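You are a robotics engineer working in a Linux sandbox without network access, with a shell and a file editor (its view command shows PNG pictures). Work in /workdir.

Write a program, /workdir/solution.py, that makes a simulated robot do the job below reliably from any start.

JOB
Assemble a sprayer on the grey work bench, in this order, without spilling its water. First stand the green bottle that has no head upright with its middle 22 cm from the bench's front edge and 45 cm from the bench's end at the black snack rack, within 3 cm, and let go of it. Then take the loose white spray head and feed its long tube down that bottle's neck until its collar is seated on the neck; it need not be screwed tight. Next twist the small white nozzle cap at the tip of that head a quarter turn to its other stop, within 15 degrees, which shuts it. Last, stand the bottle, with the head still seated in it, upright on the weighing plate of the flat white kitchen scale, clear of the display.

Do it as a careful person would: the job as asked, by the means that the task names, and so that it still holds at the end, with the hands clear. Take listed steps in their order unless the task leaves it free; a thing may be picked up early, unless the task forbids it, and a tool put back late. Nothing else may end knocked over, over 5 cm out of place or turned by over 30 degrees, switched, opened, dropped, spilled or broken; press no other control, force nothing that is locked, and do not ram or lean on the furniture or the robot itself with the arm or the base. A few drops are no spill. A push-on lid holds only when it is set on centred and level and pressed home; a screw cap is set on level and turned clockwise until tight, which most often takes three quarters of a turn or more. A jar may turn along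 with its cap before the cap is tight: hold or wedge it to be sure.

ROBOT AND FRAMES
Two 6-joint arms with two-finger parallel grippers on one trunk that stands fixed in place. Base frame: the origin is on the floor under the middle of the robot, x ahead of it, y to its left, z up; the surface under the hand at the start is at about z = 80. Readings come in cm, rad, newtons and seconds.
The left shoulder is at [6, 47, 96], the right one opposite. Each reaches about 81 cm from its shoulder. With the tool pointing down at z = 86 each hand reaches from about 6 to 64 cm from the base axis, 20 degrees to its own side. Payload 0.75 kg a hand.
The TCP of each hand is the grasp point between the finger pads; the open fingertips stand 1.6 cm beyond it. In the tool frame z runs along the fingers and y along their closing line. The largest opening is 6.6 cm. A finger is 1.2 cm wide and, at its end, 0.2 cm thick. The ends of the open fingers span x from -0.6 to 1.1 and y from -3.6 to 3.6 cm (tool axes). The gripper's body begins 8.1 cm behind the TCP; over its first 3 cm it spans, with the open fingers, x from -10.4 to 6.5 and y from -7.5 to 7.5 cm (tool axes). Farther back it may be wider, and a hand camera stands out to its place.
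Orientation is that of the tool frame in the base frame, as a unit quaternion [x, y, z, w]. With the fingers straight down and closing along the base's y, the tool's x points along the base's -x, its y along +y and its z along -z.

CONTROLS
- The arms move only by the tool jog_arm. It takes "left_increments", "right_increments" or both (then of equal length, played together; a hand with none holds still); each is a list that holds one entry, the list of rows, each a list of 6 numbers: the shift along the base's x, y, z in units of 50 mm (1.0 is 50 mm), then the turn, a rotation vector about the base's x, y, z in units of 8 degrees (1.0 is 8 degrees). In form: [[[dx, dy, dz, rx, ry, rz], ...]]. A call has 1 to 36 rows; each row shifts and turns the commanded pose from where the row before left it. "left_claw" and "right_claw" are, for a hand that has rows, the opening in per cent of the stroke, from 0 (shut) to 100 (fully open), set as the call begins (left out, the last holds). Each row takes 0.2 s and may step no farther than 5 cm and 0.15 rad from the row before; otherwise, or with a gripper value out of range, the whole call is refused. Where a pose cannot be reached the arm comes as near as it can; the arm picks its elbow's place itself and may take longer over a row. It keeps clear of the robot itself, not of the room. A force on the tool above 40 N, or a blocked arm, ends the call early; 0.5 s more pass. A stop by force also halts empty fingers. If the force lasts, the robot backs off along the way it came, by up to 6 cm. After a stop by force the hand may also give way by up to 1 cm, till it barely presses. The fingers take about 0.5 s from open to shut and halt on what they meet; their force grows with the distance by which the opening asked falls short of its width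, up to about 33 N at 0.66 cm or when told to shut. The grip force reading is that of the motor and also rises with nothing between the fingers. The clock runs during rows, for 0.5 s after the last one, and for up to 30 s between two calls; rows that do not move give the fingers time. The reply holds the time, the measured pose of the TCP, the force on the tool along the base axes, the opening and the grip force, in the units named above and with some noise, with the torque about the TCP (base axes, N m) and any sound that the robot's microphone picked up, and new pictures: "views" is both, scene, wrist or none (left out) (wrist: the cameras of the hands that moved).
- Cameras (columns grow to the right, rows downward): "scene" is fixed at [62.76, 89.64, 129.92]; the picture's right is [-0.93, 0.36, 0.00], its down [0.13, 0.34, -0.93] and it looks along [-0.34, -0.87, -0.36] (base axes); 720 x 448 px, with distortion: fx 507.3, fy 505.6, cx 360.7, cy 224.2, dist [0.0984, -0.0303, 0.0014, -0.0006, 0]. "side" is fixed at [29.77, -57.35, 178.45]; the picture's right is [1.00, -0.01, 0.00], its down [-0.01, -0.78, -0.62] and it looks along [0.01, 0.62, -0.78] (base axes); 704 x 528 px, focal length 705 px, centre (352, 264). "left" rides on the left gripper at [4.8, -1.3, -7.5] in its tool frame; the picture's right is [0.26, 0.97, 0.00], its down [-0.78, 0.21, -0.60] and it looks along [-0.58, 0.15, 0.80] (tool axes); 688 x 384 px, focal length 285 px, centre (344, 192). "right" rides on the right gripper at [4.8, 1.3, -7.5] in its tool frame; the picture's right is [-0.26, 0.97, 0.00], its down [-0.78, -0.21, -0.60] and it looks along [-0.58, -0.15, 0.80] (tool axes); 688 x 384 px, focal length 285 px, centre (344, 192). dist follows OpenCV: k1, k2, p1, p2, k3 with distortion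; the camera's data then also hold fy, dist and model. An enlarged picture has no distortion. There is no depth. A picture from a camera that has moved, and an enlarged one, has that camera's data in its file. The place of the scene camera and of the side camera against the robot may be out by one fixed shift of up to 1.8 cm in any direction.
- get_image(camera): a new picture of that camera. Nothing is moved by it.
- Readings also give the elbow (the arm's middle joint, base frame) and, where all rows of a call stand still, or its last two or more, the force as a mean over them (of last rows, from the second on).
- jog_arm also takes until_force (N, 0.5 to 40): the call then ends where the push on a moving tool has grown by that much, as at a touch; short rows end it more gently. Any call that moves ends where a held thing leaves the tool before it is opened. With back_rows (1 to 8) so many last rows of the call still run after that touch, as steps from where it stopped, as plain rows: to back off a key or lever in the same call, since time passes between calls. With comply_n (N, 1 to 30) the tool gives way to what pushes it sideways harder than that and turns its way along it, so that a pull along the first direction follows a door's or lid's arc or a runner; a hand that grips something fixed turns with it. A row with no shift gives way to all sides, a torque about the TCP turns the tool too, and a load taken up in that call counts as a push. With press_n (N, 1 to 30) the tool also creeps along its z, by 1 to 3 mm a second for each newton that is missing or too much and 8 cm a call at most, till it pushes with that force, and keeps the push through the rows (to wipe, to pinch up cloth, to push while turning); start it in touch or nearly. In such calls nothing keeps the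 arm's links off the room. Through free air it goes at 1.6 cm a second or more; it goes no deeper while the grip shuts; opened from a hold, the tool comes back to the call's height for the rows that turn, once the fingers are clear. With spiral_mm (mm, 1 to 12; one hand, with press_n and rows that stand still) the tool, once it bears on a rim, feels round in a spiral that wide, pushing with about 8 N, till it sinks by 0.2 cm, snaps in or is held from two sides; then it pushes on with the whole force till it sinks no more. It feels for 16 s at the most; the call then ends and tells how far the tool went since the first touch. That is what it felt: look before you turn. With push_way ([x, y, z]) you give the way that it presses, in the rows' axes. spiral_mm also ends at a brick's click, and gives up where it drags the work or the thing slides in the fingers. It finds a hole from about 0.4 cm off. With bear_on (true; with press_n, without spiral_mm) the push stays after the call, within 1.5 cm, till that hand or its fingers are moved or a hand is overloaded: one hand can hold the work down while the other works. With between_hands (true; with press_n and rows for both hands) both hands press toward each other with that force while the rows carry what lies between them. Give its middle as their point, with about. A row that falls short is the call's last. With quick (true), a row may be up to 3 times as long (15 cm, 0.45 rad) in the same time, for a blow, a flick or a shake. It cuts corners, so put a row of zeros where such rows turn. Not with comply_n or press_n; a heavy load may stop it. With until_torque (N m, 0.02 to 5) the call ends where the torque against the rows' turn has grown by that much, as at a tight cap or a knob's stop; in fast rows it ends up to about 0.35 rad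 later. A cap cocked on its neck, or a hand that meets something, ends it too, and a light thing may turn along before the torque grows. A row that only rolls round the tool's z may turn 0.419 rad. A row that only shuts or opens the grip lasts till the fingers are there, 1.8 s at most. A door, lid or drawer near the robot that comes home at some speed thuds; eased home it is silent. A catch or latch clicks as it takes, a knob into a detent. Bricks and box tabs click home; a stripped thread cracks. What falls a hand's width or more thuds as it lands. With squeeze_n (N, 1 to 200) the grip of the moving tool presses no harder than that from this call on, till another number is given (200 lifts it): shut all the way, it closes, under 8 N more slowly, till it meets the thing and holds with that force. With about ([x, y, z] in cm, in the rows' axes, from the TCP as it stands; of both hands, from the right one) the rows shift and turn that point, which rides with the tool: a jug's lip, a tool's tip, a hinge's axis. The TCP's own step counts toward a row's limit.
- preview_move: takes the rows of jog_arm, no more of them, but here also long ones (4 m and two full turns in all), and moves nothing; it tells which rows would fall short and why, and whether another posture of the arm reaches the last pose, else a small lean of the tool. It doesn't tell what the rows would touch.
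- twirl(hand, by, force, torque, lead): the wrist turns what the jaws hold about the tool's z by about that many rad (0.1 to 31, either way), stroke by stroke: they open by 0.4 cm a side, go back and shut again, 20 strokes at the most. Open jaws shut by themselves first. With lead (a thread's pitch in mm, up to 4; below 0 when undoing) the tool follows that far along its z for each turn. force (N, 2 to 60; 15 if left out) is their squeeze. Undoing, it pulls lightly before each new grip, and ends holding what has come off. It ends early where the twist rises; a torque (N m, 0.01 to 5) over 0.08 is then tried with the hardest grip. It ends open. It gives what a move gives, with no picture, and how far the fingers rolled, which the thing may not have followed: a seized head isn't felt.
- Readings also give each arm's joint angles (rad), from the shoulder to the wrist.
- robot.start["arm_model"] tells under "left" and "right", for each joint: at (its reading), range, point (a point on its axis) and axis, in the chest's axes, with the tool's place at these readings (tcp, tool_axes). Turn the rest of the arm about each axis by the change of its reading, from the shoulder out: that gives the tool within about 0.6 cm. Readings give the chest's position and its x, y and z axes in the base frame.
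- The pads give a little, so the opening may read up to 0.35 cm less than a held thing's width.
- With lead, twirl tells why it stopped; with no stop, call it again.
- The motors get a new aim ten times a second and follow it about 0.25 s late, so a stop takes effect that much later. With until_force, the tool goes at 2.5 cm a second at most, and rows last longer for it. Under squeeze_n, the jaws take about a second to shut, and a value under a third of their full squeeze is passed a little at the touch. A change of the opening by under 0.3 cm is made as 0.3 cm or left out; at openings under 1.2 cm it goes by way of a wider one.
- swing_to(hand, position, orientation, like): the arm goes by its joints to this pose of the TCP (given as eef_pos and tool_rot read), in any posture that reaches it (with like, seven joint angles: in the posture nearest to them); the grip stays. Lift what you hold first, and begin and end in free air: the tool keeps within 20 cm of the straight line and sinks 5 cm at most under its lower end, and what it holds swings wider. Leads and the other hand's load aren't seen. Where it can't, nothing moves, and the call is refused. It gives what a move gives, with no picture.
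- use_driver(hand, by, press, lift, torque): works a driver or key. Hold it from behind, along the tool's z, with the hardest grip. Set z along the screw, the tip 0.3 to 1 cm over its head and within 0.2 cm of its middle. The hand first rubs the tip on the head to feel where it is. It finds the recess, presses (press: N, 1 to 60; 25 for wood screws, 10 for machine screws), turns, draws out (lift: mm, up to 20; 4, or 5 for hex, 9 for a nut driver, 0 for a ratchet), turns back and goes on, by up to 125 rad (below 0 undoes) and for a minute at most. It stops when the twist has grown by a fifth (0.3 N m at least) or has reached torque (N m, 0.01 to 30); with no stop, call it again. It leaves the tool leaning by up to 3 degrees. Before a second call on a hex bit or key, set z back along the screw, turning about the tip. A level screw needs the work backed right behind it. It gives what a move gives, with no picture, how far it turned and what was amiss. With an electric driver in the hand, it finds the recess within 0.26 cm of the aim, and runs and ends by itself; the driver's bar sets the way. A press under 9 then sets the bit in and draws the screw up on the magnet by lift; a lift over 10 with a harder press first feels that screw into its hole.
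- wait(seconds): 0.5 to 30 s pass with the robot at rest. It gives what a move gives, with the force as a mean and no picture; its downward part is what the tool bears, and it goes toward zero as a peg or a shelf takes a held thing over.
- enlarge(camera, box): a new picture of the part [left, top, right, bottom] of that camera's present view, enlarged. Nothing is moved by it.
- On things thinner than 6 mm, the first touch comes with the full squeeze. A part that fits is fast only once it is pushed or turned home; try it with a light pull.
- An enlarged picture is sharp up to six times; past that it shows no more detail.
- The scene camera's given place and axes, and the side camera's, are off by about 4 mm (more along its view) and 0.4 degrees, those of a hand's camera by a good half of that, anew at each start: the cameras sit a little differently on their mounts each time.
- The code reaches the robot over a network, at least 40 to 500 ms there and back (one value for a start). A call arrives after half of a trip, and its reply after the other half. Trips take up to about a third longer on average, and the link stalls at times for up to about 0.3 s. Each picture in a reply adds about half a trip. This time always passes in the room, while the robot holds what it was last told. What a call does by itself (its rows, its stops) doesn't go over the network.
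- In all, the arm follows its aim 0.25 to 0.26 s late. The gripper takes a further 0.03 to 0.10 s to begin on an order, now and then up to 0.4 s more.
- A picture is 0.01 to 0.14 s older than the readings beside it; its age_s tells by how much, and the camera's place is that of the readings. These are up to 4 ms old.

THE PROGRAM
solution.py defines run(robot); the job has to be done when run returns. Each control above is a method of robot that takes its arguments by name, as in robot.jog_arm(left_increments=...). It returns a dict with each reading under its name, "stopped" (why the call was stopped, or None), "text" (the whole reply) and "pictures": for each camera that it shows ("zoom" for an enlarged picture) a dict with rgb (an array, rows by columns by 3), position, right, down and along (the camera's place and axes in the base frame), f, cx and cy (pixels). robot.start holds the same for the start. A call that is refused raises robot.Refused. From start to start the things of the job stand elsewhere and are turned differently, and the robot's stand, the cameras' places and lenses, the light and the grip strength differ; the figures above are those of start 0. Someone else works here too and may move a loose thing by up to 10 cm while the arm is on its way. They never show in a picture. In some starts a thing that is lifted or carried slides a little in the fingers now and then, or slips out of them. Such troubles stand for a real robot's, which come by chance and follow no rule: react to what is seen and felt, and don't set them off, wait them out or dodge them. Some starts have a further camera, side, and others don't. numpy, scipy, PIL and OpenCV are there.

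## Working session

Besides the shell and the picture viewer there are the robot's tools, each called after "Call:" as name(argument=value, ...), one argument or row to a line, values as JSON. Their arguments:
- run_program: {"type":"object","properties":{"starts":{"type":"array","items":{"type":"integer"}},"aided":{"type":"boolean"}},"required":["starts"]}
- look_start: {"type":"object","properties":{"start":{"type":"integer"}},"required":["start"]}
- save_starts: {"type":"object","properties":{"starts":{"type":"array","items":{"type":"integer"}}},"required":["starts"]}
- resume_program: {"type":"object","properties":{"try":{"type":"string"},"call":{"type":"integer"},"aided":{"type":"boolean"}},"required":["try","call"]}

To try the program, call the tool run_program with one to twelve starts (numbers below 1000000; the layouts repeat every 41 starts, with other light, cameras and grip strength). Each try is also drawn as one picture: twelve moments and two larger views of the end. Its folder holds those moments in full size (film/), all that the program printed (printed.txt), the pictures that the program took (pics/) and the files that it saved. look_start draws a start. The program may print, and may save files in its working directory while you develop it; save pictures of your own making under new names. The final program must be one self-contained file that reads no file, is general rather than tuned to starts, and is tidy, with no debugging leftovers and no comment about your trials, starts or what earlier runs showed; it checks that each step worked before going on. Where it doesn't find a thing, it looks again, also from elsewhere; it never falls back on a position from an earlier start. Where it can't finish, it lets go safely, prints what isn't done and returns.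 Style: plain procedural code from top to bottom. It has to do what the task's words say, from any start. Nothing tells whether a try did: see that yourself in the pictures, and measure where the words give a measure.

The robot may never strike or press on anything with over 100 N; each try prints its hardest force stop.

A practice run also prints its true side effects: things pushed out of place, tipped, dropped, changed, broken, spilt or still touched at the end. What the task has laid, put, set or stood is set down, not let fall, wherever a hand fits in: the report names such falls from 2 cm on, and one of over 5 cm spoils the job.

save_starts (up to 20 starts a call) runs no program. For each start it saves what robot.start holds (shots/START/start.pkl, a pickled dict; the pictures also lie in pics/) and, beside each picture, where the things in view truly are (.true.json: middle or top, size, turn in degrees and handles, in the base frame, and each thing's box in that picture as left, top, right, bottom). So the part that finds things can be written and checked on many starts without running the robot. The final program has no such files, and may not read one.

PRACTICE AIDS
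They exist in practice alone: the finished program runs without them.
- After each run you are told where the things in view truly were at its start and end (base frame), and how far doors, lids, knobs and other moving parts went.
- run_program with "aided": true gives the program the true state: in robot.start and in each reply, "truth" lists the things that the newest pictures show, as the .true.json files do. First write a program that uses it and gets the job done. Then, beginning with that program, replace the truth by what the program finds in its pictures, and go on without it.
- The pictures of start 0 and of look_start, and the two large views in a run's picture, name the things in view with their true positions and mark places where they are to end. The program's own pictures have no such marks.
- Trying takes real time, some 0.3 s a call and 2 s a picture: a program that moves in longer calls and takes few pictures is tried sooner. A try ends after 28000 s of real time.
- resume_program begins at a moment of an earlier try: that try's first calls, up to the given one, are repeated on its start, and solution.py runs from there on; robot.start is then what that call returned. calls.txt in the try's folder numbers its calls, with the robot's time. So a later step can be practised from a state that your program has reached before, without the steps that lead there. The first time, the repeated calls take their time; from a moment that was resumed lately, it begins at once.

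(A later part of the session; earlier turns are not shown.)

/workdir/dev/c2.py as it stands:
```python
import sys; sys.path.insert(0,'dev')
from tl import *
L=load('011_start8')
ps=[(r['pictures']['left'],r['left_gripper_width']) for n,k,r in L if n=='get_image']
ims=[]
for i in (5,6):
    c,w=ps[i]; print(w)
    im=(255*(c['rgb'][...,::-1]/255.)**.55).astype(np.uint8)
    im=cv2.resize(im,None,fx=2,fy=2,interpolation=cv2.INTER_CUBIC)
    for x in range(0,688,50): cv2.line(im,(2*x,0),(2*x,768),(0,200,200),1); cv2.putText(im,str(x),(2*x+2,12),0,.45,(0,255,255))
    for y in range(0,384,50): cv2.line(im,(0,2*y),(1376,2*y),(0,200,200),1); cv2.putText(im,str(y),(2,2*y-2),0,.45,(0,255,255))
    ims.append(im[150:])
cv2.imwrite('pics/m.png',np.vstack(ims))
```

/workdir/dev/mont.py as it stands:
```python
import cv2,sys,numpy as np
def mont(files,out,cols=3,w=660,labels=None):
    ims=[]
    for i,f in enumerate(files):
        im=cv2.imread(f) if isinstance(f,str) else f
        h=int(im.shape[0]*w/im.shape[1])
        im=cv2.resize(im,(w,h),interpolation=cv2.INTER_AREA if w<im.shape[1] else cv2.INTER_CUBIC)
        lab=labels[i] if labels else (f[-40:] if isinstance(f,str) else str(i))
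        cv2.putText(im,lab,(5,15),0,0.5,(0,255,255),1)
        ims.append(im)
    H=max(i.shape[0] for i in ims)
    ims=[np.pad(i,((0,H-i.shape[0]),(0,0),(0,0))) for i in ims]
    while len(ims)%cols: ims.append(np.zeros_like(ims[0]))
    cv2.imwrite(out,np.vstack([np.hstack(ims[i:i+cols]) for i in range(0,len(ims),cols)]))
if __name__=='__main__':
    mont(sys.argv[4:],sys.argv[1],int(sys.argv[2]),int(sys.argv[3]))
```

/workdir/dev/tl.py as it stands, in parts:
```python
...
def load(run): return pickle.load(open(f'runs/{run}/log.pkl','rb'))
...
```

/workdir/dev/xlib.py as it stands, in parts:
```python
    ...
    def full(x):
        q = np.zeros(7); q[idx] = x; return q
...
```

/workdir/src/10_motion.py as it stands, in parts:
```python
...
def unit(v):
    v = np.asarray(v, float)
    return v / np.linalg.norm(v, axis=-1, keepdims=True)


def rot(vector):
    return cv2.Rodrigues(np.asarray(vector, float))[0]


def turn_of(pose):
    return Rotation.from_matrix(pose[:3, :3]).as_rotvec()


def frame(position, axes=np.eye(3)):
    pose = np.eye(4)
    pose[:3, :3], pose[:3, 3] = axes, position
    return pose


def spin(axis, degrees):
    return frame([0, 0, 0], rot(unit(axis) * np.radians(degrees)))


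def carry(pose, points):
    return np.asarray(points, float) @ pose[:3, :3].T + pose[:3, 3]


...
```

View /workdir/pics/m.png

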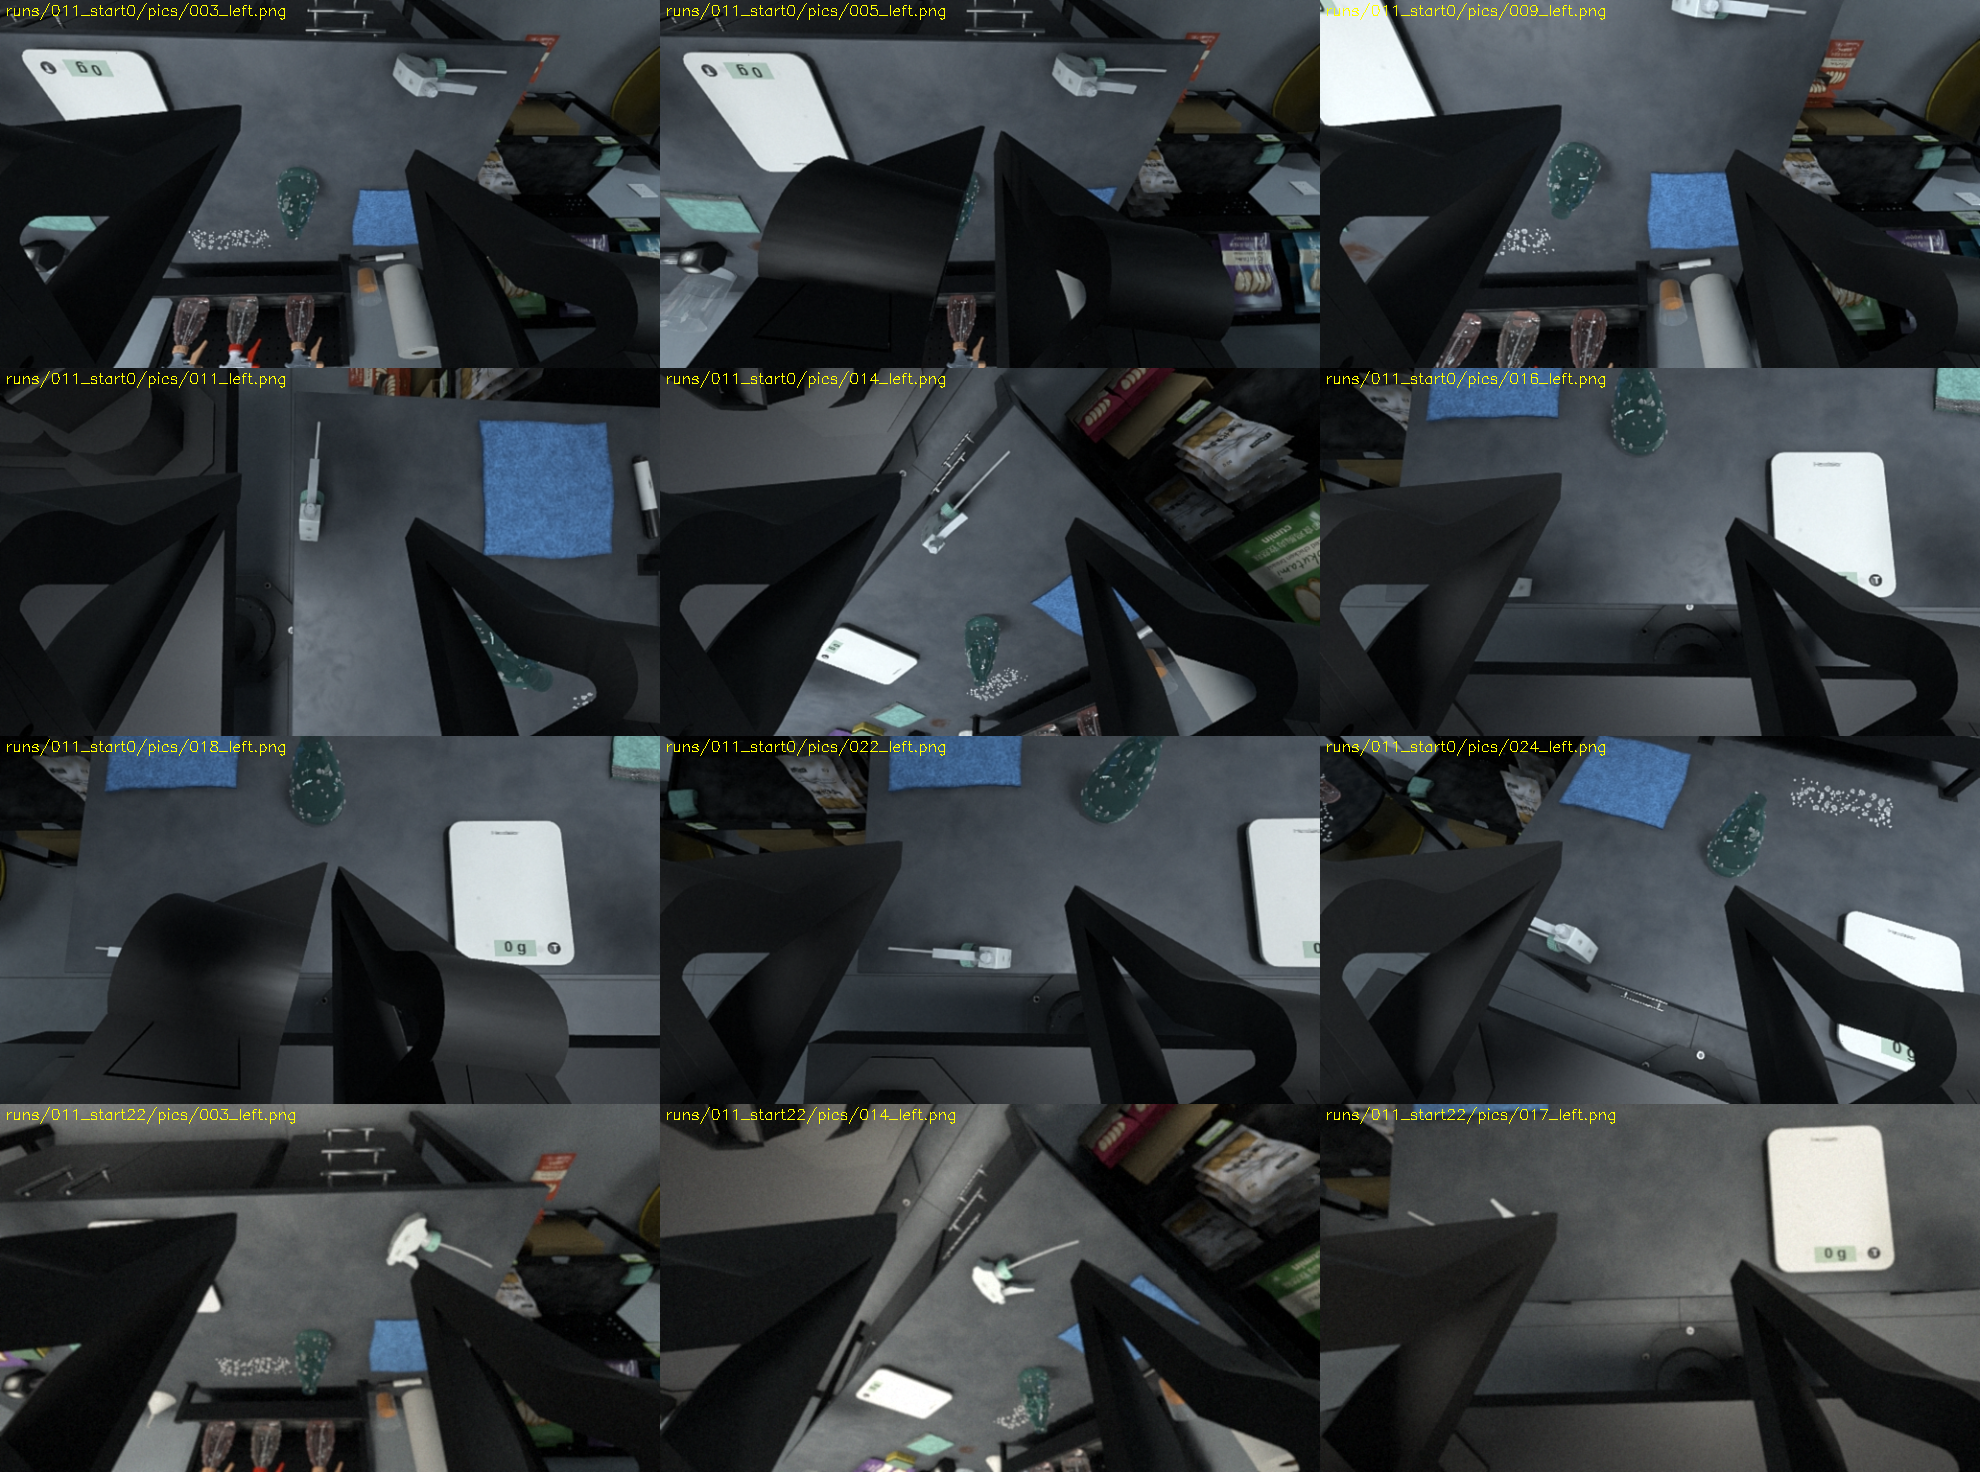

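```bash
cd /workdir && sed -i "s/r\['left_gripper_width'\]/list(r.keys())/" dev/c2.py && python3 dev/c2.py && python3 - <<'E'
import sys; sys.path.insert(0,'/workdir/dev')
from tl import *
L=load('011_start8')
print([(n,r.get('left_gripper_width')) for n,k,r in L])
E
```

```text
['stopped', 'text', 'taken', 'truth', 'pictures']
['stopped', 'text', 'taken', 'truth', 'pictures']
[('start', 6.61), ('swing_to', 6.61), ('swing_to', 6.61), ('get_image', None), ('jog_arm', 0.42), ('get_image', None), ('jog_arm', 6.61), ('swing_to', 6.61), ('get_image', None), ('swing_to', 6.61), ('get_image', None), ('swing_to', 6.61), ('get_image', None), ('swing_to', 6.61), ('get_image', None), ('jog_arm', 0.39), ('get_image', None), ('jog_arm', 6.61), ('swing_to', 6.61), ('get_image', None), ('swing_to', 6.61), ('get_image', None)]
```

View /workdir/pics/m.png

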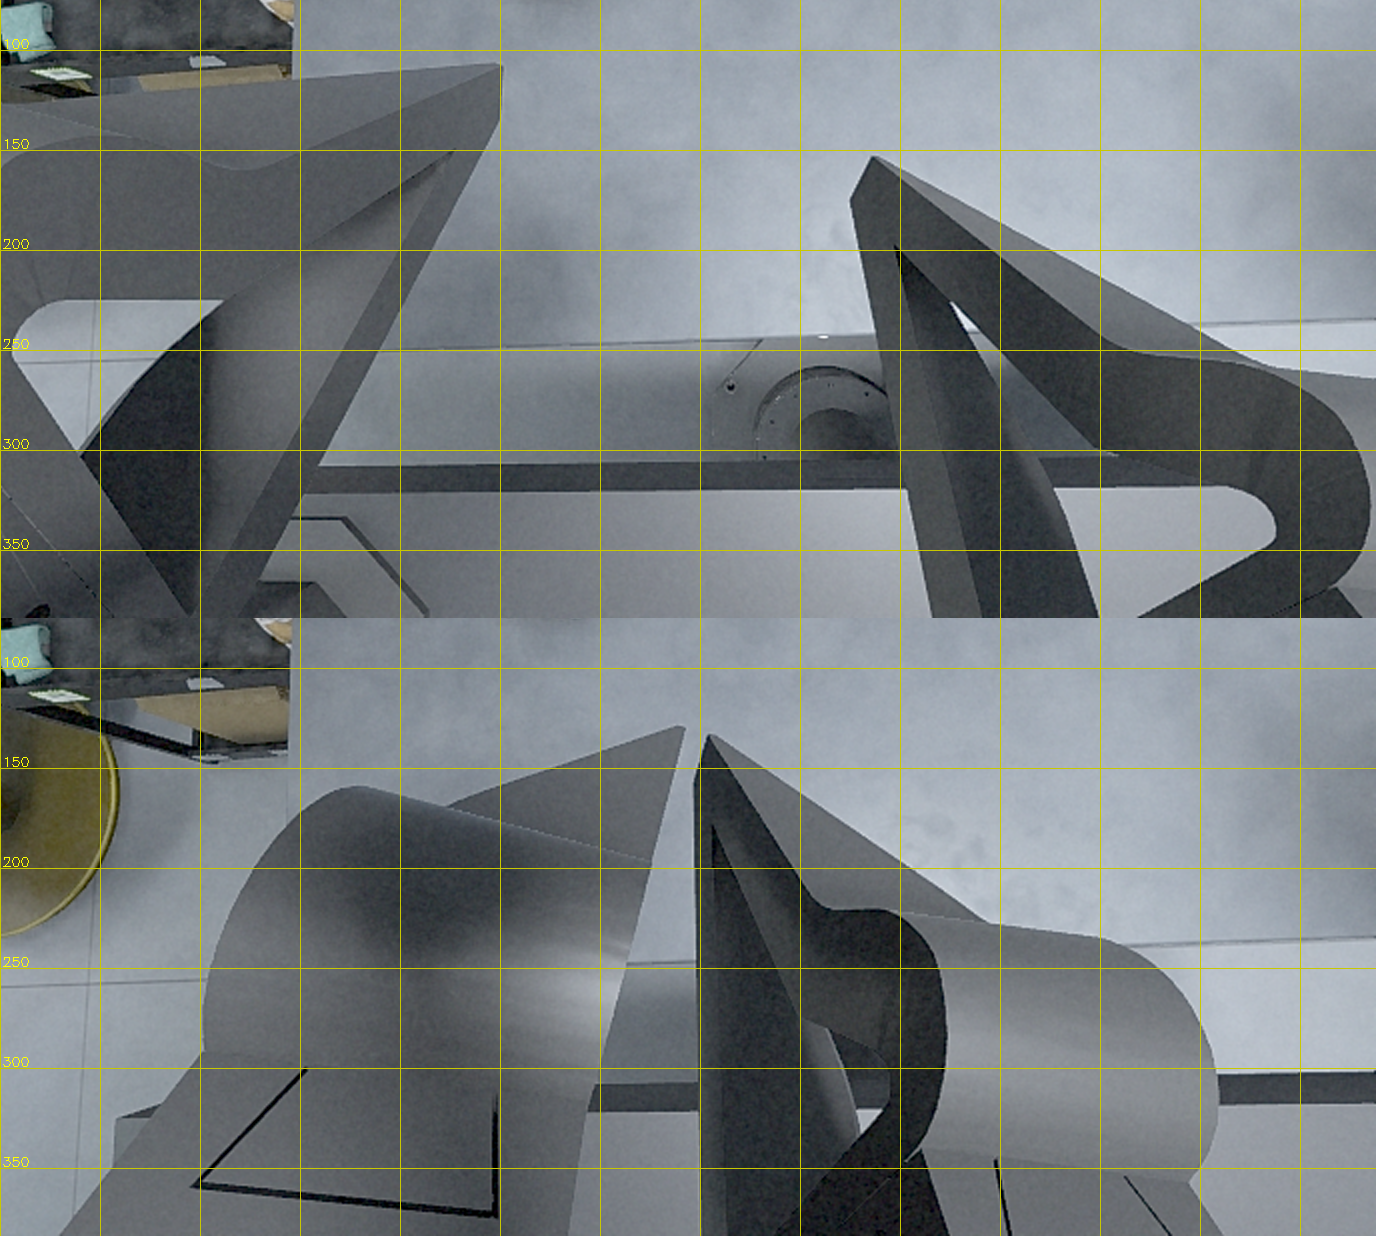

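```bash
cd /workdir && cat > dev/c3.py <<'E'
import numpy as np
np.set_printoptions(precision=2,suppress=True)
p=np.array([4.73,-1.31,-7.49]); r=np.array([.26,.97,0]); d=np.array([-.78,.21,-.6]); a=np.array([-.58,.155,.8])
r/=np.linalg.norm(r); a-=r*(r@a); a/=np.linalg.norm(a); d=np.cross(a,r)
def ray(u): return a+r*(u[0]-344)/285+d*(u[1]-192)/285
def tri(u,v,s):
    A=np.c_[ray(u),-ray(v)]; t=np.linalg.lstsq(A,np.array([0,s*3.08,0]),rcond=None)[0]
    P=p+t[1]*ray(v); return P,np.abs(A@t-[0,s*3.08,0]).max()
for n,u,v,s in [('ltip',(251,107),(342,130),-1),('rtip',(436,153),(355,133),1),('rtiplow',(425,175),(347,155),1),('hole',(447,198),(356,178),1),('corner',(667,368),(455,346),1),('bend',(558,247),(413,221),1),('kn',(650,272),(455,228),1),('in',(466,384),(348,384),1)]:
    print(n,*tri(u,v,s))
def ony(u,y): t=(y-p[1])/ray(u)[1]; return p+t*ray(u)
print(ony((466,384),3.3),ony((120,384),-3.3),ony((250,135),-3.3),ony((348,384),.2),ony((283,384),-.2),ony((327,196),-.2),ony((315,245),-.2),ony((303,290),-.2))
def onx(u,x): t=(x-p[0])/ray(u)[0]; return p+t*ray(u)
for x in (2,2.4,2.8): print(x,onx((598,356),x),onx((550,235),x),onx((495,227),x),onx((178,159),x),onx((102,290),x),onx((222,169),x))
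E
python3 dev/c3.py
```

```text
ltip [ 0.68 -0.29  1.63] 0.009406239517658673
rtip [0.66 0.18 1.69] 0.0059759449076003
rtiplow [-0.19  0.12  1.56] 0.05206274233083314
hole [ 0.07  0.32 -0.21] 0.009766196679526301
corner [ 1.84  0.77 -5.96] 0.0712287805112605
bend [ 1.66  0.81 -3.68] 0.05794865666043346
kn [ 2.66  0.69 -4.9 ] 0.039862719704487466
in [-2.44  0.71 -4.9 ] 0.24707173866614626
[-1.71  3.3  -4.92] [-0.86 -3.3  -5.79] [-0.24 -3.3   1.46] [-0.64  0.2  -5.55] [-9.82 -0.2  -2.51] [-1.95 -0.2   1.23] [-3.97 -0.2   0.5 ] [-6.45 -0.2   0.03]
2 [ 2.    2.6  -5.93] [ 2.    3.43 -3.69] [ 2.    2.21 -3.8 ] [ 2.   -3.15 -3.79] [ 2.   -2.83 -5.97] [ 2.  -2.5 -3.8]
2.4 [ 2.4   2.02 -6.16] [ 2.4   2.74 -4.24] [ 2.4   1.69 -4.34] [ 2.4  -2.88 -4.33] [ 2.4  -2.61 -6.19] [ 2.4  -2.33 -4.34]
2.8 [ 2.8   1.45 -6.38] [ 2.8   2.04 -4.8 ] [ 2.8   1.18 -4.88] [ 2.8  -2.61 -4.87] [ 2.8  -2.39 -6.41] [ 2.8  -2.15 -4.88]
```

```bash
cd /workdir && cat > src/00_head.py <<'E'
import cv2
import numpy as np
from numpy.linalg import inv, norm
from scipy.spatial import ConvexHull
from scipy.spatial.transform import Rotation

X, Y, Z = np.eye(3)
HANDS = ('left', 'right')
JOINTS = [0, 1, 3, 4, 5, 6]
WRISTS = ((0.0, 1.2), (0.0, -0.8), (1.5, 0.8), (-1.5, 0.8), (1.5, -0.8), (-1.5, -0.8))
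# Command less reading (rad) of each joint after it has moved down (first row) or up (second row).
LAG = np.array([[-4.3, -35, -13, -2, -5, -5], [4.3, -2, 1.5, 2, 5, 5]]) / 1000
LAG_SPREAD = np.array([3, 20, 8, 0, 0, 0]) / 1000
BENCH_TOP = 80.0

now, arms = {}, {}


E
cat > src/20_shapes.py <<'E'

# ---------------------------------------------------------------- shapes of the things (cm)

def lathe(profile, sides=24):
    """Points of a round body about z, from (radius, height) pairs."""
    angles = np.arange(sides) * 2 * np.pi / sides
    return np.array([[r * np.cos(a), r * np.sin(a), z] for r, z in profile for a in angles])


def slab(side, half_width):
    """Points of a flat body, from its (x, z) side view."""
    return np.array([[x, y, z] for x, z in side for y in (-half_width, half_width)])


def rod(start, end, radius):
    ring = lathe([(radius, 0)], 8)
    return np.r_[ring + start, ring + end]


def plate(middle, half_x, half_y, corner, heights):
    ring = lathe([(corner, z) for z in heights], 16)
    return np.vstack([ring + [middle + x * (half_x - corner), y * (half_y - corner), 0] for x in (-1, 1) for y in (-1, 1)])


def solid(colour, points):
    hull = ConvexHull(points)
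    return dict(colour=colour, points=points[hull.vertices], planes=np.unique(hull.equations.round(3), axis=0))


def fingers(width):
    finger = np.array([[-0.3, 0, 1.7], [0.75, 0, 1.7], [-0.3, 0.2, 1.7], [0.75, 0.2, 1.7], [-1.0, 0, -6.5], [-1.0, 2.4, -6.5],
                       [2.3, 0.4, -3.7], [2.3, 2.8, -3.7], [2.8, 0.4, -4.8], [2.8, 2.8, -4.8], [2.8, 0.4, -6.5], [2.8, 2.8, -6.5]])
    return [solid('black', (finger + Y * width / 2) * [1, side, 1]) for side in (-1, 1)]


# The bottle's origin is the middle of its foot.
BOTTLE = [solid('green', lathe([(3.7, 0), (4.05, 0.6), (4.15, 2), (3.9, 4.3), (3.3, 7.5), (2.6, 10), (2.1, 11.3), (1.35, 12.5)], 32)),
          solid('green', lathe([(1.35, 12.5), (1.35, 14.2)]))]
# The head's origin is the middle of the collar's mouth; z is up when it is seated and x points to the nozzle.
HEAD = [solid('mint', lathe([(1.7, 0), (1.7, 1.45)])),
        solid('white', slab([(5.2, 3.85), (5.2, 6.25), (2.0, 6.75), (-1.4, 6.5), (-2.1, 6.2), (-3.6, 4.9), (-3.7, 4.1), (-2.9, 3.95)], 1.2)),
        solid('white', slab([(-2.3, 3.9), (-1.5, 2.55), (1.8, 2.7), (3.4, 3.9)], 1.2)),
        solid('white', carry(frame([0, 0, 5.3]) @ spin(Y, 90), lathe([(0.72, 5.2), (0.72, 6.4), (0.5, 6.9)], 16))),
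        solid('white', slab([(4.1, 3.8), (5.2, 3.8), (5.0, 1.7), (4.1, 1.7)], 0.6)),
        solid('white', slab([(4.1, 1.7), (5.0, 1.7), (6.8, -1.4), (6.5, -1.6)], 0.6)),
        solid('white', lathe([(1.4, 1.45), (1.0, 2.6)], 16)),
        solid('white', rod([0, 0, 0], [0, 0, -4], 0.22)),
        solid('white', rod([0, 0, -4], [0.25, 0, -8.5], 0.22)),
        solid('white', rod([0.25, 0, -8.5], [0.75, 0, -12.15], 0.22))]
# The scale's origin is on the bench under the middle of its weighing plate; the display lies toward -x.
SCALE = [solid('white', plate(-1.8, 11, 8.5, 1.5, (1.2, 1.8))),
         solid('display', plate(-10.3, 1.3, 2.9, 0.05, (1.8, 1.82)))]
# Edges of the bench top, as lines with the bench on their left.
FRONT_EDGE = [dict(colour='bench', points=np.array([[0, 40.0, 0], [0, -60, 0]]))]
BENCH_END = [dict(colour='bench', points=np.array([[45.0, 0, 0], [-25, 0, 0]]))]

E
cat > src/30_vision.py <<'E'

# ---------------------------------------------------------------- seeing

# How much an edge counts for each colour where the inside is brighter, greener, darker or less green than the outside.
CONTRAST = dict(white=(1, 0, 0.5, 0.6), green=(0, 1, 0.4, 0), mint=(0.8, 1, 0.3, 0), display=(0, 1, 1, 0), bench=(1, 0, 0, 0))
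# How far (cm and degrees) a hand may truly be from its reading, and a standing thing from where it was thought to be.
HAND_SPREAD = (0.5, 0.5, 0.5, 2.5, 2.5, 2.5)
STANDING = (10, 10, 0.05, 0.2, 0.2, 20)


def body(parts, pose, spread):
    """A thing or a hand whose pose is to be fitted, with what is known of that pose beforehand."""
    return dict(parts=parts, pose=pose, prior=pose, spread=np.r_[spread[:3], np.radians(spread[3:])])


def develop(view, shrink=1.0):
    """Add to a view its brightness and greenness, and their slopes in units of the picture's noise."""
    rgb = cv2.resize(view['rgb'].astype(np.float32), None, fx=shrink, fy=shrink, interpolation=cv2.INTER_AREA)
    red, green, blue = np.moveaxis(np.log(cv2.GaussianBlur(rgb * view['balance'], (0, 0), 1.0) + 20), -1, 0)
    shades = np.dstack([(red + green + blue) / 3, green - red - np.maximum(0, blue - green)])
    slopes = np.stack([cv2.Sobel(shades, -1, 1, 0), cv2.Sobel(shades, -1, 0, 1)], -1) / 8
    slopes /= 3 * np.median(norm(slopes[::3, ::3], axis=-1), axis=(0, 1))[:, None] + 0.004
    return dict(view, shades=shades, slopes=slopes.astype(np.float32), lens=view['lens'] * shrink)


def view_of(picture, hand_pose, eye, balance):
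    axes = np.c_[picture['right'], picture['down'], picture['along']]
    camera = frame(picture['position'], Rotation.from_matrix(axes).as_matrix())
    return develop(dict(rgb=picture['rgb'], eye=eye, balance=balance, mount=inv(hand_pose) @ camera,
                        lens=np.array([picture['f'], picture['cx'], picture['cy']], float)))


def white_balance(rgb):
    pixels = rgb[::4, ::4].reshape(-1, 3).astype(np.float32) + 1
    pixels = pixels[pixels[:, 1] > np.median(pixels[:, 1])]
    return np.median(pixels[:, [1]] / pixels, axis=0)


def camera_of(view):
    return view['eye']['pose'] @ view['mount']


def project(view, points):
    """Pixels and depths of points in the base frame."""
    local = carry(inv(camera_of(view)), points)
    depth = np.maximum(local[..., 2], 0.1)
    return view['lens'][0] * local[..., :2] / depth[..., None] + view['lens'][1:] - 0.5, depth


def point_at(view, pixel, height):
    """The point at this height that a pixel shows."""
    camera = camera_of(view)
    ray = camera[:3, :3] @ np.r_[(np.asarray(pixel) + 0.5 - view['lens'][1:]) / view['lens'][0], 1]
    return camera[:3, 3] + ray * (height - camera[2, 3]) / min(ray[2], -0.01)


def entry(part, origin, points, margin):
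    """How far along the rays from origin to points they enter a solid (1 is at the point; inf if they miss it)."""
    normals, offsets = part['planes'][:, :3], part['planes'][:, 3] - margin
    rate = (points - origin) @ normals.T + 1e-9
    cross = -(normals @ origin + offsets) / rate
    first, last = np.where(rate < 0, cross, 0).max(1), np.where(rate > 0, cross, np.inf).min(1)
    return np.where(first < last, first, np.inf)


def outline(view, thing, others=(), spacing=0.3):
    """Visible points on a thing's outline in its own frame, their outward normals in the picture and their colours."""
    points, normals, owners = [], [], []
    for i, part in enumerate(thing['parts']):
        corners = part['points']
        pixels = project(view, carry(thing['pose'], corners))[0]
        if 'planes' in part:
            order = cv2.convexHull(pixels.astype(np.float32), clockwise=True, returnPoints=False)[:, 0]
            corners, pixels = corners[np.r_[order, order[0]]], pixels[np.r_[order, order[0]]]
        sides = np.diff(pixels, axis=0)
        depth = project(view, carry(thing['pose'], corners.mean(0)))[1]
        way = np.r_[0, np.cumsum(norm(sides, axis=1) + 1e-6)] * depth / view['lens'][0]
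        marks = np.arange(spacing / 2, way[-1], max(spacing, way[-1] / 150))
        points.append(np.column_stack([np.interp(marks, way, column) for column in corners.T]))
        normals.append(unit(sides[np.searchsorted(way, marks) - 1, ::-1] * [-1, 1] + 1e-9))
        owners.append(np.full(len(marks), i))
    points, normals, owners = np.vstack(points), np.vstack(normals), np.concatenate(owners)
    colours = np.array([part['colour'] for part in thing['parts']])[owners]
    pixels = project(view, carry(thing['pose'], points))[0]
    seen = ((pixels > 2) & (pixels < np.array(view['shades'].shape[1::-1]) - 3)).all(1)
    for other in (thing, view['eye'], *others):
        origin = carry(inv(other['pose']), camera_of(view)[:3, 3])
        local = carry(inv(other['pose']) @ thing['pose'], points)
        for i, part in enumerate(other['parts']):
            if 'planes' in part and other is thing:
                blends_in = np.where(colours == part['colour'], 1e9, 0.999)
                seen &= (owners == i) | (entry(part, origin, local, 0.0) > blends_in)
            elif 'planes' in part:
                seen &= entry(part, origin, local, 0.15) > 1
    return points[seen], normals[seen], colours[seen]


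def strength(slopes, normals, contrast):
    """How well (0 to 1) the slopes show an edge with this outward normal, and the edge's steepness."""
    inward = -(slopes * normals[..., None, :]).sum(-1)
    sure = (inward / np.sqrt((slopes ** 2).sum(-1) + 1)) ** 3
    votes = np.concatenate([sure, -sure], -1) * contrast
    return votes.max(-1), (np.maximum(0, np.concatenate([inward, -inward], -1)) * contrast).sum(-1)


def match(view, thing, reach, others=()):
    """Pair the outline with the edges that lie within reach (cm) of it."""
    points, normals, colours = outline(view, thing, others)
    sighting = dict(view=view, thing=thing, points=points, normals=normals, pixels=normals, weights=np.zeros(len(points)), score=0.0)
    if len(points) < 12:
        return sighting
    pixels, depth = project(view, carry(thing['pose'], points))
    size = view['lens'][0] / np.median(depth)
    span = int(max(2, reach * size)) + 1
    steps = np.arange(-span, span + 1)
    grid = (pixels[:, None] + steps[:, None] * normals[:, None]).astype(np.float32)
    slopes = cv2.remap(view['slopes'].reshape(*view['shades'].shape[:2], 4), grid, None, cv2.INTER_LINEAR)
    sure, steep = strength(slopes.reshape(len(points), -1, 2, 2), normals[:, None], np.array([CONTRAST[c] for c in colours])[:, None])
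    before, peak, after = steep[:, :-2], steep[:, 1:-1], steep[:, 2:]
    sure = sure[:, 1:-1] * (peak > before) * (peak >= after) * (peak / (steep.max(1, keepdims=True) + 1e-6)) ** 0.3
    pick = np.arange(len(points)), (sure * (1 - 0.6 * (steps[1:-1] / span) ** 2)).argmax(1)
    offset = steps[1:-1][pick[1]] + np.clip((after - before) / (2 * (2 * peak - before - after) + 1e-6), -0.5, 0.5)[pick]
    noise = np.hypot(0.5, 0.06 * size)
    return dict(sighting, pixels=pixels + offset[:, None] * normals, weights=sure[pick], noise=noise, reach=span / 3,
                score=float(np.mean(sure[pick] / (1 + (offset / (2.5 * noise)) ** 4))))


def adjust(sightings, rounds=2):
    """Move the things and the hands' cameras so that the outlines lie on their edges."""
    sightings = [s for s in sightings if s['weights'].sum() > 0]
    bodies = list({id(b): b for s in sightings for b in (s['thing'], s['view']['eye'])}.values())
    slot = {id(b): slice(6 * i, 6 * i + 6) for i, b in enumerate(bodies)}
    for _ in range(rounds if bodies else 0):
        firmness = np.concatenate([b['spread'] for b in bodies]) ** -2.0
        matrix = np.diag(firmness)
        pull = firmness * np.concatenate([np.r_[b['prior'][:3, 3] - b['pose'][:3, 3], turn_of(b['prior'] @ inv(b['pose']))] for b in bodies])
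        for s in sightings:
            view, normals = s['view'], s['normals']
            points = carry(s['thing']['pose'], s['points'])
            pixels, depth = project(view, points)
            miss = ((s['pixels'] - pixels) * normals).sum(1)
            way = np.c_[view['lens'][0] * normals, -((pixels - view['lens'][1:]) * normals).sum(1)] / depth[:, None] @ camera_of(view)[:3, :3].T
            rows = np.zeros((len(points), len(pull)))
            for b, sign in ((s['thing'], 1), (view['eye'], -1)):
                rows[:, slot[id(b)]] = sign * np.c_[way, np.cross(points - b['pose'][:3, 3], way)]
            tolerance = max(1.5 * s['noise'], s['reach'], 1.5 * np.median(abs(miss)))
            weights = s['weights'] / (1 + (miss / tolerance) ** 2) ** 2 * min(1, 60 / len(points)) / (tolerance / 1.5) ** 2
            matrix += rows.T @ (rows * weights[:, None])
            pull += rows.T @ (weights * miss)
        for b, step in zip(bodies, np.linalg.solve(matrix, pull).reshape(-1, 6)):
            b['pose'] = frame(b['pose'][:3, 3] + step[:3], rot(step[3:]) @ b['pose'][:3, :3])


def fit(views, things, reaches=(0.8, 0.6, 0.4, 0.3, 0.2, 0.2), others=()):
    """Fit the things to all the views together; returns what was sighted of each in each."""
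    for reach in reaches:
        sightings = [match(view, thing, reach, [t for t in (*things, *others) if t is not thing]) for view in views for thing in things]
        adjust(sightings)
    return sightings


def find(view, parts, seeds, spread, reach, others=(), tries=4):
    """Search for a thing within reach (cm) of the seed poses; returns the best sighting."""
    eye = view['eye']
    size = view['lens'][0] / np.median(project(view, np.array(seeds)[:, :3, 3])[1])
    coarse = develop(view, min(1, 7 / size)) if size > 8 else view
    span = int(reach * min(size, 7)) + 2
    ways = np.array([[np.cos(a), np.sin(a)] for a in np.arange(16) * np.pi / 8], np.float32)
    maps = {}
    for colour in {part['colour'] for part in parts}:
        layers = np.array([cv2.dilate(strength(coarse['slopes'], way, np.float32(CONTRAST[colour]))[0], np.ones((5, 5))) for way in ways])
        maps[colour] = np.pad(layers - 0.7 * layers.mean(0), ((0, 0), (span, span), (span, span)))
    found = []
    for seed in seeds:
        points, normals, colours = outline(coarse, body(parts, seed, spread), others, 0.6)
        pixels, depth = project(coarse, carry(seed, points))
        if len(points) > 10:
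            votes = sum(maps[colour][k, v:v + 2 * span + 1, u:u + 2 * span + 1]
                        for (u, v), k, colour in zip(pixels.round().astype(int), (normals @ ways.T).argmax(1), colours))
            votes = cv2.GaussianBlur(votes, (0, 0), 1.5) / (len(points) + 15)
            shift = (np.array(np.unravel_index(votes.argmax(), votes.shape))[::-1] - span) * np.median(depth) / coarse['lens'][0]
            found.append((votes.max(), seed, frame(camera_of(view)[:3, :2] @ shift) @ seed))
    best, began = (dict(score=0.0, points=[]), eye['pose']), eye['pose']
    for _, seed, pose in sorted(found, key=lambda entry: -entry[0])[:tries]:
        thing, eye['pose'] = dict(body(parts, seed, spread), pose=pose), began
        best = max(best, (fit([view], [thing], others=others)[0], eye['pose']), key=lambda entry: merit(entry[0]))
    eye['pose'] = best[1]
    return best[0]


def merit(sighting):
    return sighting['score'] * len(sighting['points']) / (len(sighting['points']) + 30)

E
cat > dev/off.py <<'E'
import pickle, time, sys, glob
for f in sorted(glob.glob('/workdir/src/[0-3]*.py')): exec(open(f).read())
sys.path.insert(0,'/workdir/dev')
from mont import mont
np.set_printoptions(precision=2, suppress=True, linewidth=220)
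def truth_of(t):
    T={}
    for x in t: T.setdefault(x['name'],[]).append(x)
    o={}
    if 'green spray bottle' in T:
        b=T['green spray bottle'][0]; o['bottle']=frame(np.array(b['centre'])-[0,0,7.1]); o['tilt']=b['tilt']
    if "green bottle's nozzle" in T and 'trigger' in T:
        n=T["green bottle's nozzle"][0]; tr=min(T['trigger'],key=lambda a:norm(np.array(a['pivot'])-n['pivot']))
        x=unit(n['axis']); y=np.array(tr['axis'],float); y=unit(y-x*(x@y))
        o['head']=frame(n['pivot'],np.c_[x,y,np.cross(x,y)])@frame([-5.5,0,-5.3]); o['nozzle']=n['now']
    if 'kitchen scale pan' in T: o['scale']=frame(np.array(T['kitchen scale pan'][0]['top'])-[0,0,1.8])
    if "strip for the arms' bases" in T:
        s=T["strip for the arms' bases"][0]['top']; o['corner']=np.array([s[0]-13,s[1]+75,80.])
    return o
def tool_of(r,h): return frame(r[h+'_eef_pos'],Rotation.from_quat(r[h+'_tool_rot']).as_matrix())
def load(run):
    """list of (call index, camera, picture, reading, truth)"""
    L=pickle.load(open(f'/workdir/runs/{run}/log.pkl','rb')); out=[]; tr={}; reading=None
    for i,(n,k,r) in enumerate(L):
        if 'left_eef_pos' in r: reading=r
        if 'truth' in r: tr={**tr,**truth_of(r['truth'])}
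        for c,p in (r.get('pictures') or {}).items():
            out.append(dict(i=i,cam=k['camera'] if c=='zoom' else c,zoom=c=='zoom',pic=p,reading=reading,truth=tr,tag=r.get('tag')))
    return out
def mkview(e,balance=None):
    h=e['cam']; p=e['pic']
    if balance is None: balance=white_balance(p['rgb'])
    if h in HANDS:
        T=tool_of(e['reading'],h); eye=body(fingers(e['reading'][h+'_gripper_width']),T,HAND_SPREAD)
    else:
        T=frame(p['position']); eye=body([],T,(1,1,1,.4,.4,.4))
    return view_of(p,T,eye,balance)
def draw(view,sightings,crop=None,gain=.7,out=520,dots=True):
    im=(255*(view['rgb'][...,::-1]/255.)**gain).astype(np.uint8); H,W=im.shape[:2]
    sightings=[s for s in sightings if len(s['points'])]
    allp=[project(view,carry(s['thing']['pose'],s['points']))[0] for s in sightings]
    if crop and allp:
        P=np.vstack(allp); c=(P.min(0)+P.max(0))/2; r=(P.max(0)-P.min(0)).max()/2*crop+6
        k=out/(2*r); M=np.array([[k,0,out/2-k*c[0]],[0,k,out/2-k*c[1]]]); sz=(out,out)
    else:
        k=out/W; M=np.array([[k,0,0],[0,k,0.]]); sz=(out,int(H*k))
    im=cv2.warpAffine(im,M,sz,flags=cv2.INTER_CUBIC)
    if dots:
      for s,P in zip(sightings,allp):
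        for p,w in zip(P@M[:,:2].T+M[:,2],s['weights']):
            cv2.circle(im,(int(p[0]*8),int(p[1]*8)),8,(0,255,255) if w>.3 else (0,0,255),-1,cv2.LINE_AA,3)
    return im
def err(a,b): return np.r_[a[:3,3]-b[:3,3],np.degrees(turn_of(a@inv(b)))]
def sheet(ims,labels,cols,w=None,name='m'):
    mont(ims,f'/workdir/pics/{name}.png',cols,w or ims[0].shape[1],labels)
E
cat > dev/t1.py <<'E'
exec(open('/workdir/dev/off.py').read())
ims=[];lab=[]
for run,idx in [('005_start22',None),('004_start22',None),('005_start39',None),('005_start2',None),('005_start0',None),('005_start8',None)]:
    try: E=load(run)
    except FileNotFoundError: continue
    print(run,[(e['i'],e['cam'],e['zoom'],e['pic']['rgb'].shape[:2],int(e['pic']['f'])) for e in E])
E
python3 dev/t1.py
```

```text
004_start22 [(0, 'scene', False, (448, 720), 453), (0, 'right', False, (384, 688), 285), (0, 'left', False, (384, 688), 285), (0, 'side', False, (528, 704), 725), (1, 'scene', True, (450, 720), 2354), (2, 'scene', True, (450, 720), 1530), (3, 'side', True, (528, 704), 3613), (4, 'side', True, (528, 704), 3579), (21, 'left', False, (384, 688), 285), (22, 'left', True, (384, 688), 626), (24, 'left', False, (384, 688), 285), (25, 'left', True, (384, 688), 498), (27, 'left', False, (384, 688), 285), (28, 'left', True, (384, 688), 539), (30, 'left', False, (384, 688), 285), (31, 'left', True, (384, 688), 550), (32, 'scene', False, (448, 720), 453), (33, 'side', False, (528, 704), 725)]
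005_start39 [(0, 'scene', False, (448, 720), 524), (0, 'right', False, (384, 688), 285), (0, 'left', False, (384, 688), 285), (0, 'side', False, (528, 704), 585), (1, 'scene', True, (450, 720), 2718), (2, 'scene', True, (450, 720), 1638), (3, 'scene', True, (450, 720), 3095), (4, 'side', True, (528, 704), 3123), (5, 'side', True, (528, 704), 2576), (6, 'side', True, (528, 704), 4756)]
005_start2 [(0, 'scene', False, (448, 720), 462), (0, 'right', False, (384, 688), 285), (0, 'left', False, (384, 688), 285), (0, 'side', False, (528, 704), 725), (1, 'scene', True, (450, 720), 2543), (2, 'scene', True, (450, 720), 2185), (3, 'scene', True, (450, 720), 3921), (4, 'side', True, (528, 704), 2755), (5, 'side', True, (528, 704), 2037), (6, 'side', True, (528, 704), 3513)]
005_start0 [(0, 'scene', False, (448, 720), 507), (0, 'right', False, (384, 688), 285), (0, 'left', False, (384, 688), 285), (0, 'side', False, (528, 704), 705), (1, 'scene', True, (450, 720), 2295), (2, 'scene', True, (450, 720), 1572), (3, 'scene', True, (450, 720), 2720), (4, 'side', True, (528, 704), 3879), (5, 'side', True, (528, 704), 3238), (6, 'side', True, (528, 704), 5818)]
005_start8 [(0, 'scene', False, (448, 720), 426), (0, 'right', False, (384, 688), 285), (0, 'left', False, (384, 688), 285), (0, 'side', False, (528, 704), 725), (1, 'scene', True, (450, 720), 2596), (2, 'scene', True, (450, 720), 2364), (3, 'scene', True, (450, 720), 4165), (4, 'side', True, (528, 704), 4670), (5, 'side', True, (528, 704), 3718), (6, 'side', True, (528, 704), 6718)]
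```

```bash
cd /workdir && cat > dev/t1.py <<'E'
exec(open('/workdir/dev/off.py').read())
ims=[];lab=[]
for run,idx in [('004_start22',(2,4,22,28)),('005_start39',(2,5)),('005_start2',(2,5)),('005_start0',(2,5)),('005_start8',(2,5))]:
    E=load(run)
    for e in E:
        if e['i'] in idx:
            bal=white_balance([x for x in E if x['cam']==e['cam']][0]['pic']['rgb'])
            v=mkview(e,bal); t=time.time()
            s=find(v,HEAD,[e['truth']['head']],(.2,.2,.2,.5,.5,.5),3.5)
            p,n,c=outline(v,s['thing']); px=project(v,carry(s['thing']['pose'],p))[0]; m=c=='mint'
            print(run,e['i'],'%.2f'%s['score'],len(p),err(s['thing']['pose'],e['truth']['head']),err(v['eye']['pose'],v['eye']['prior']),'%.2fs'%(time.time()-t),np.mean(((px[m]-px[m].mean(0))*n[m]).sum(1))>0)
            ims.append(draw(v,[s],1.05,out=490)); lab.append(run+' %d'%e['i'])
sheet(ims,lab,4)
E
python3 dev/t1.py
```

```text
004_start22 2 0.79 199 [-0.01  0.02 -0.   -0.05  0.06 -0.24] [ 0.34 -0.41  0.03 -0.03 -0.09  0.22] 0.31s True
004_start22 4 0.83 224 [ 0.01 -0.01 -0.    0.05  0.02  0.03] [-0.22  0.13  0.09  0.03  0.06  0.02] 0.27s TrueTraceback (most recent call last):
  File "/workdir/dev/t1.py", line 10, in <module>
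    p,n,c=outline(v,s['thing']); px=project(v,carry(s['thing']['pose'],p))[0]; m=c=='mint'
                    ~^^^^^^^^^
KeyError: 'thing'
```

```bash
cd /workdir && sed -i "s/^            p,n,c=outline/            if not len(s['points']): print('none',run,e['i']); ims.append(cv2.resize(v['rgb'][...,::-1],(490,490))); lab.append('none'); continue\n            p,n,c=outline/; s/(2,4,22,28)/(2,4,28,31)/" dev/t1.py && python3 dev/t1.py
```

```text
004_start22 2 0.79 199 [-0.01  0.02 -0.   -0.05  0.06 -0.24] [ 0.34 -0.41  0.03 -0.03 -0.09  0.22] 0.32s True
004_start22 4 0.83 224 [ 0.01 -0.01 -0.    0.05  0.02  0.03] [-0.22  0.13  0.09  0.03  0.06  0.02] 0.27s True
none 004_start22 28
none 004_start22 31
005_start39 2 0.82 212 [ 0.   -0.   -0.02  0.11 -0.16 -0.25] [-0.08  0.1   0.61 -0.16  0.04  0.16] 0.30s True
005_start39 5 0.79 244 [ 0.02 -0.01  0.01  0.03 -0.05  0.01] [-0.41  0.35 -0.2   0.04  0.11  0.02] 0.28s True
005_start2 2 0.67 162 [-0.03  0.01 -0.01 -0.14 -0.18 -0.22] [ 0.85 -0.3   0.13  0.11  0.05 -0.1 ] 0.33s True
005_start2 5 0.85 201 [-0.   -0.01 -0.01  0.26  0.1  -0.05] [ 0.11  0.28  0.33 -0.15 -0.05  0.01] 0.22s True
005_start0 2 0.77 165 [ 0.01  0.02 -0.02 -0.28  0.    0.22] [-0.31 -0.59  0.54  0.02  0.09 -0.13] 0.28s True
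005_start0 5 0.87 116 [-0.   -0.04 -0.01  0.24 -0.06  0.28] [ 0.06  0.97  0.15  0.15  0.02 -0.2 ] 0.26s True
005_start8 2 0.78 140 [ 0.01 -0.03 -0.04  0.28 -0.07  0.26] [-0.17  0.73  0.91  0.19  0.12 -0.16] 0.31s True
005_start8 5 0.78 141 [-0.01 -0.03 -0.01  0.17 -0.01  0.06] [ 0.21  0.66  0.27  0.15 -0.09 -0.02] 0.27s True
```

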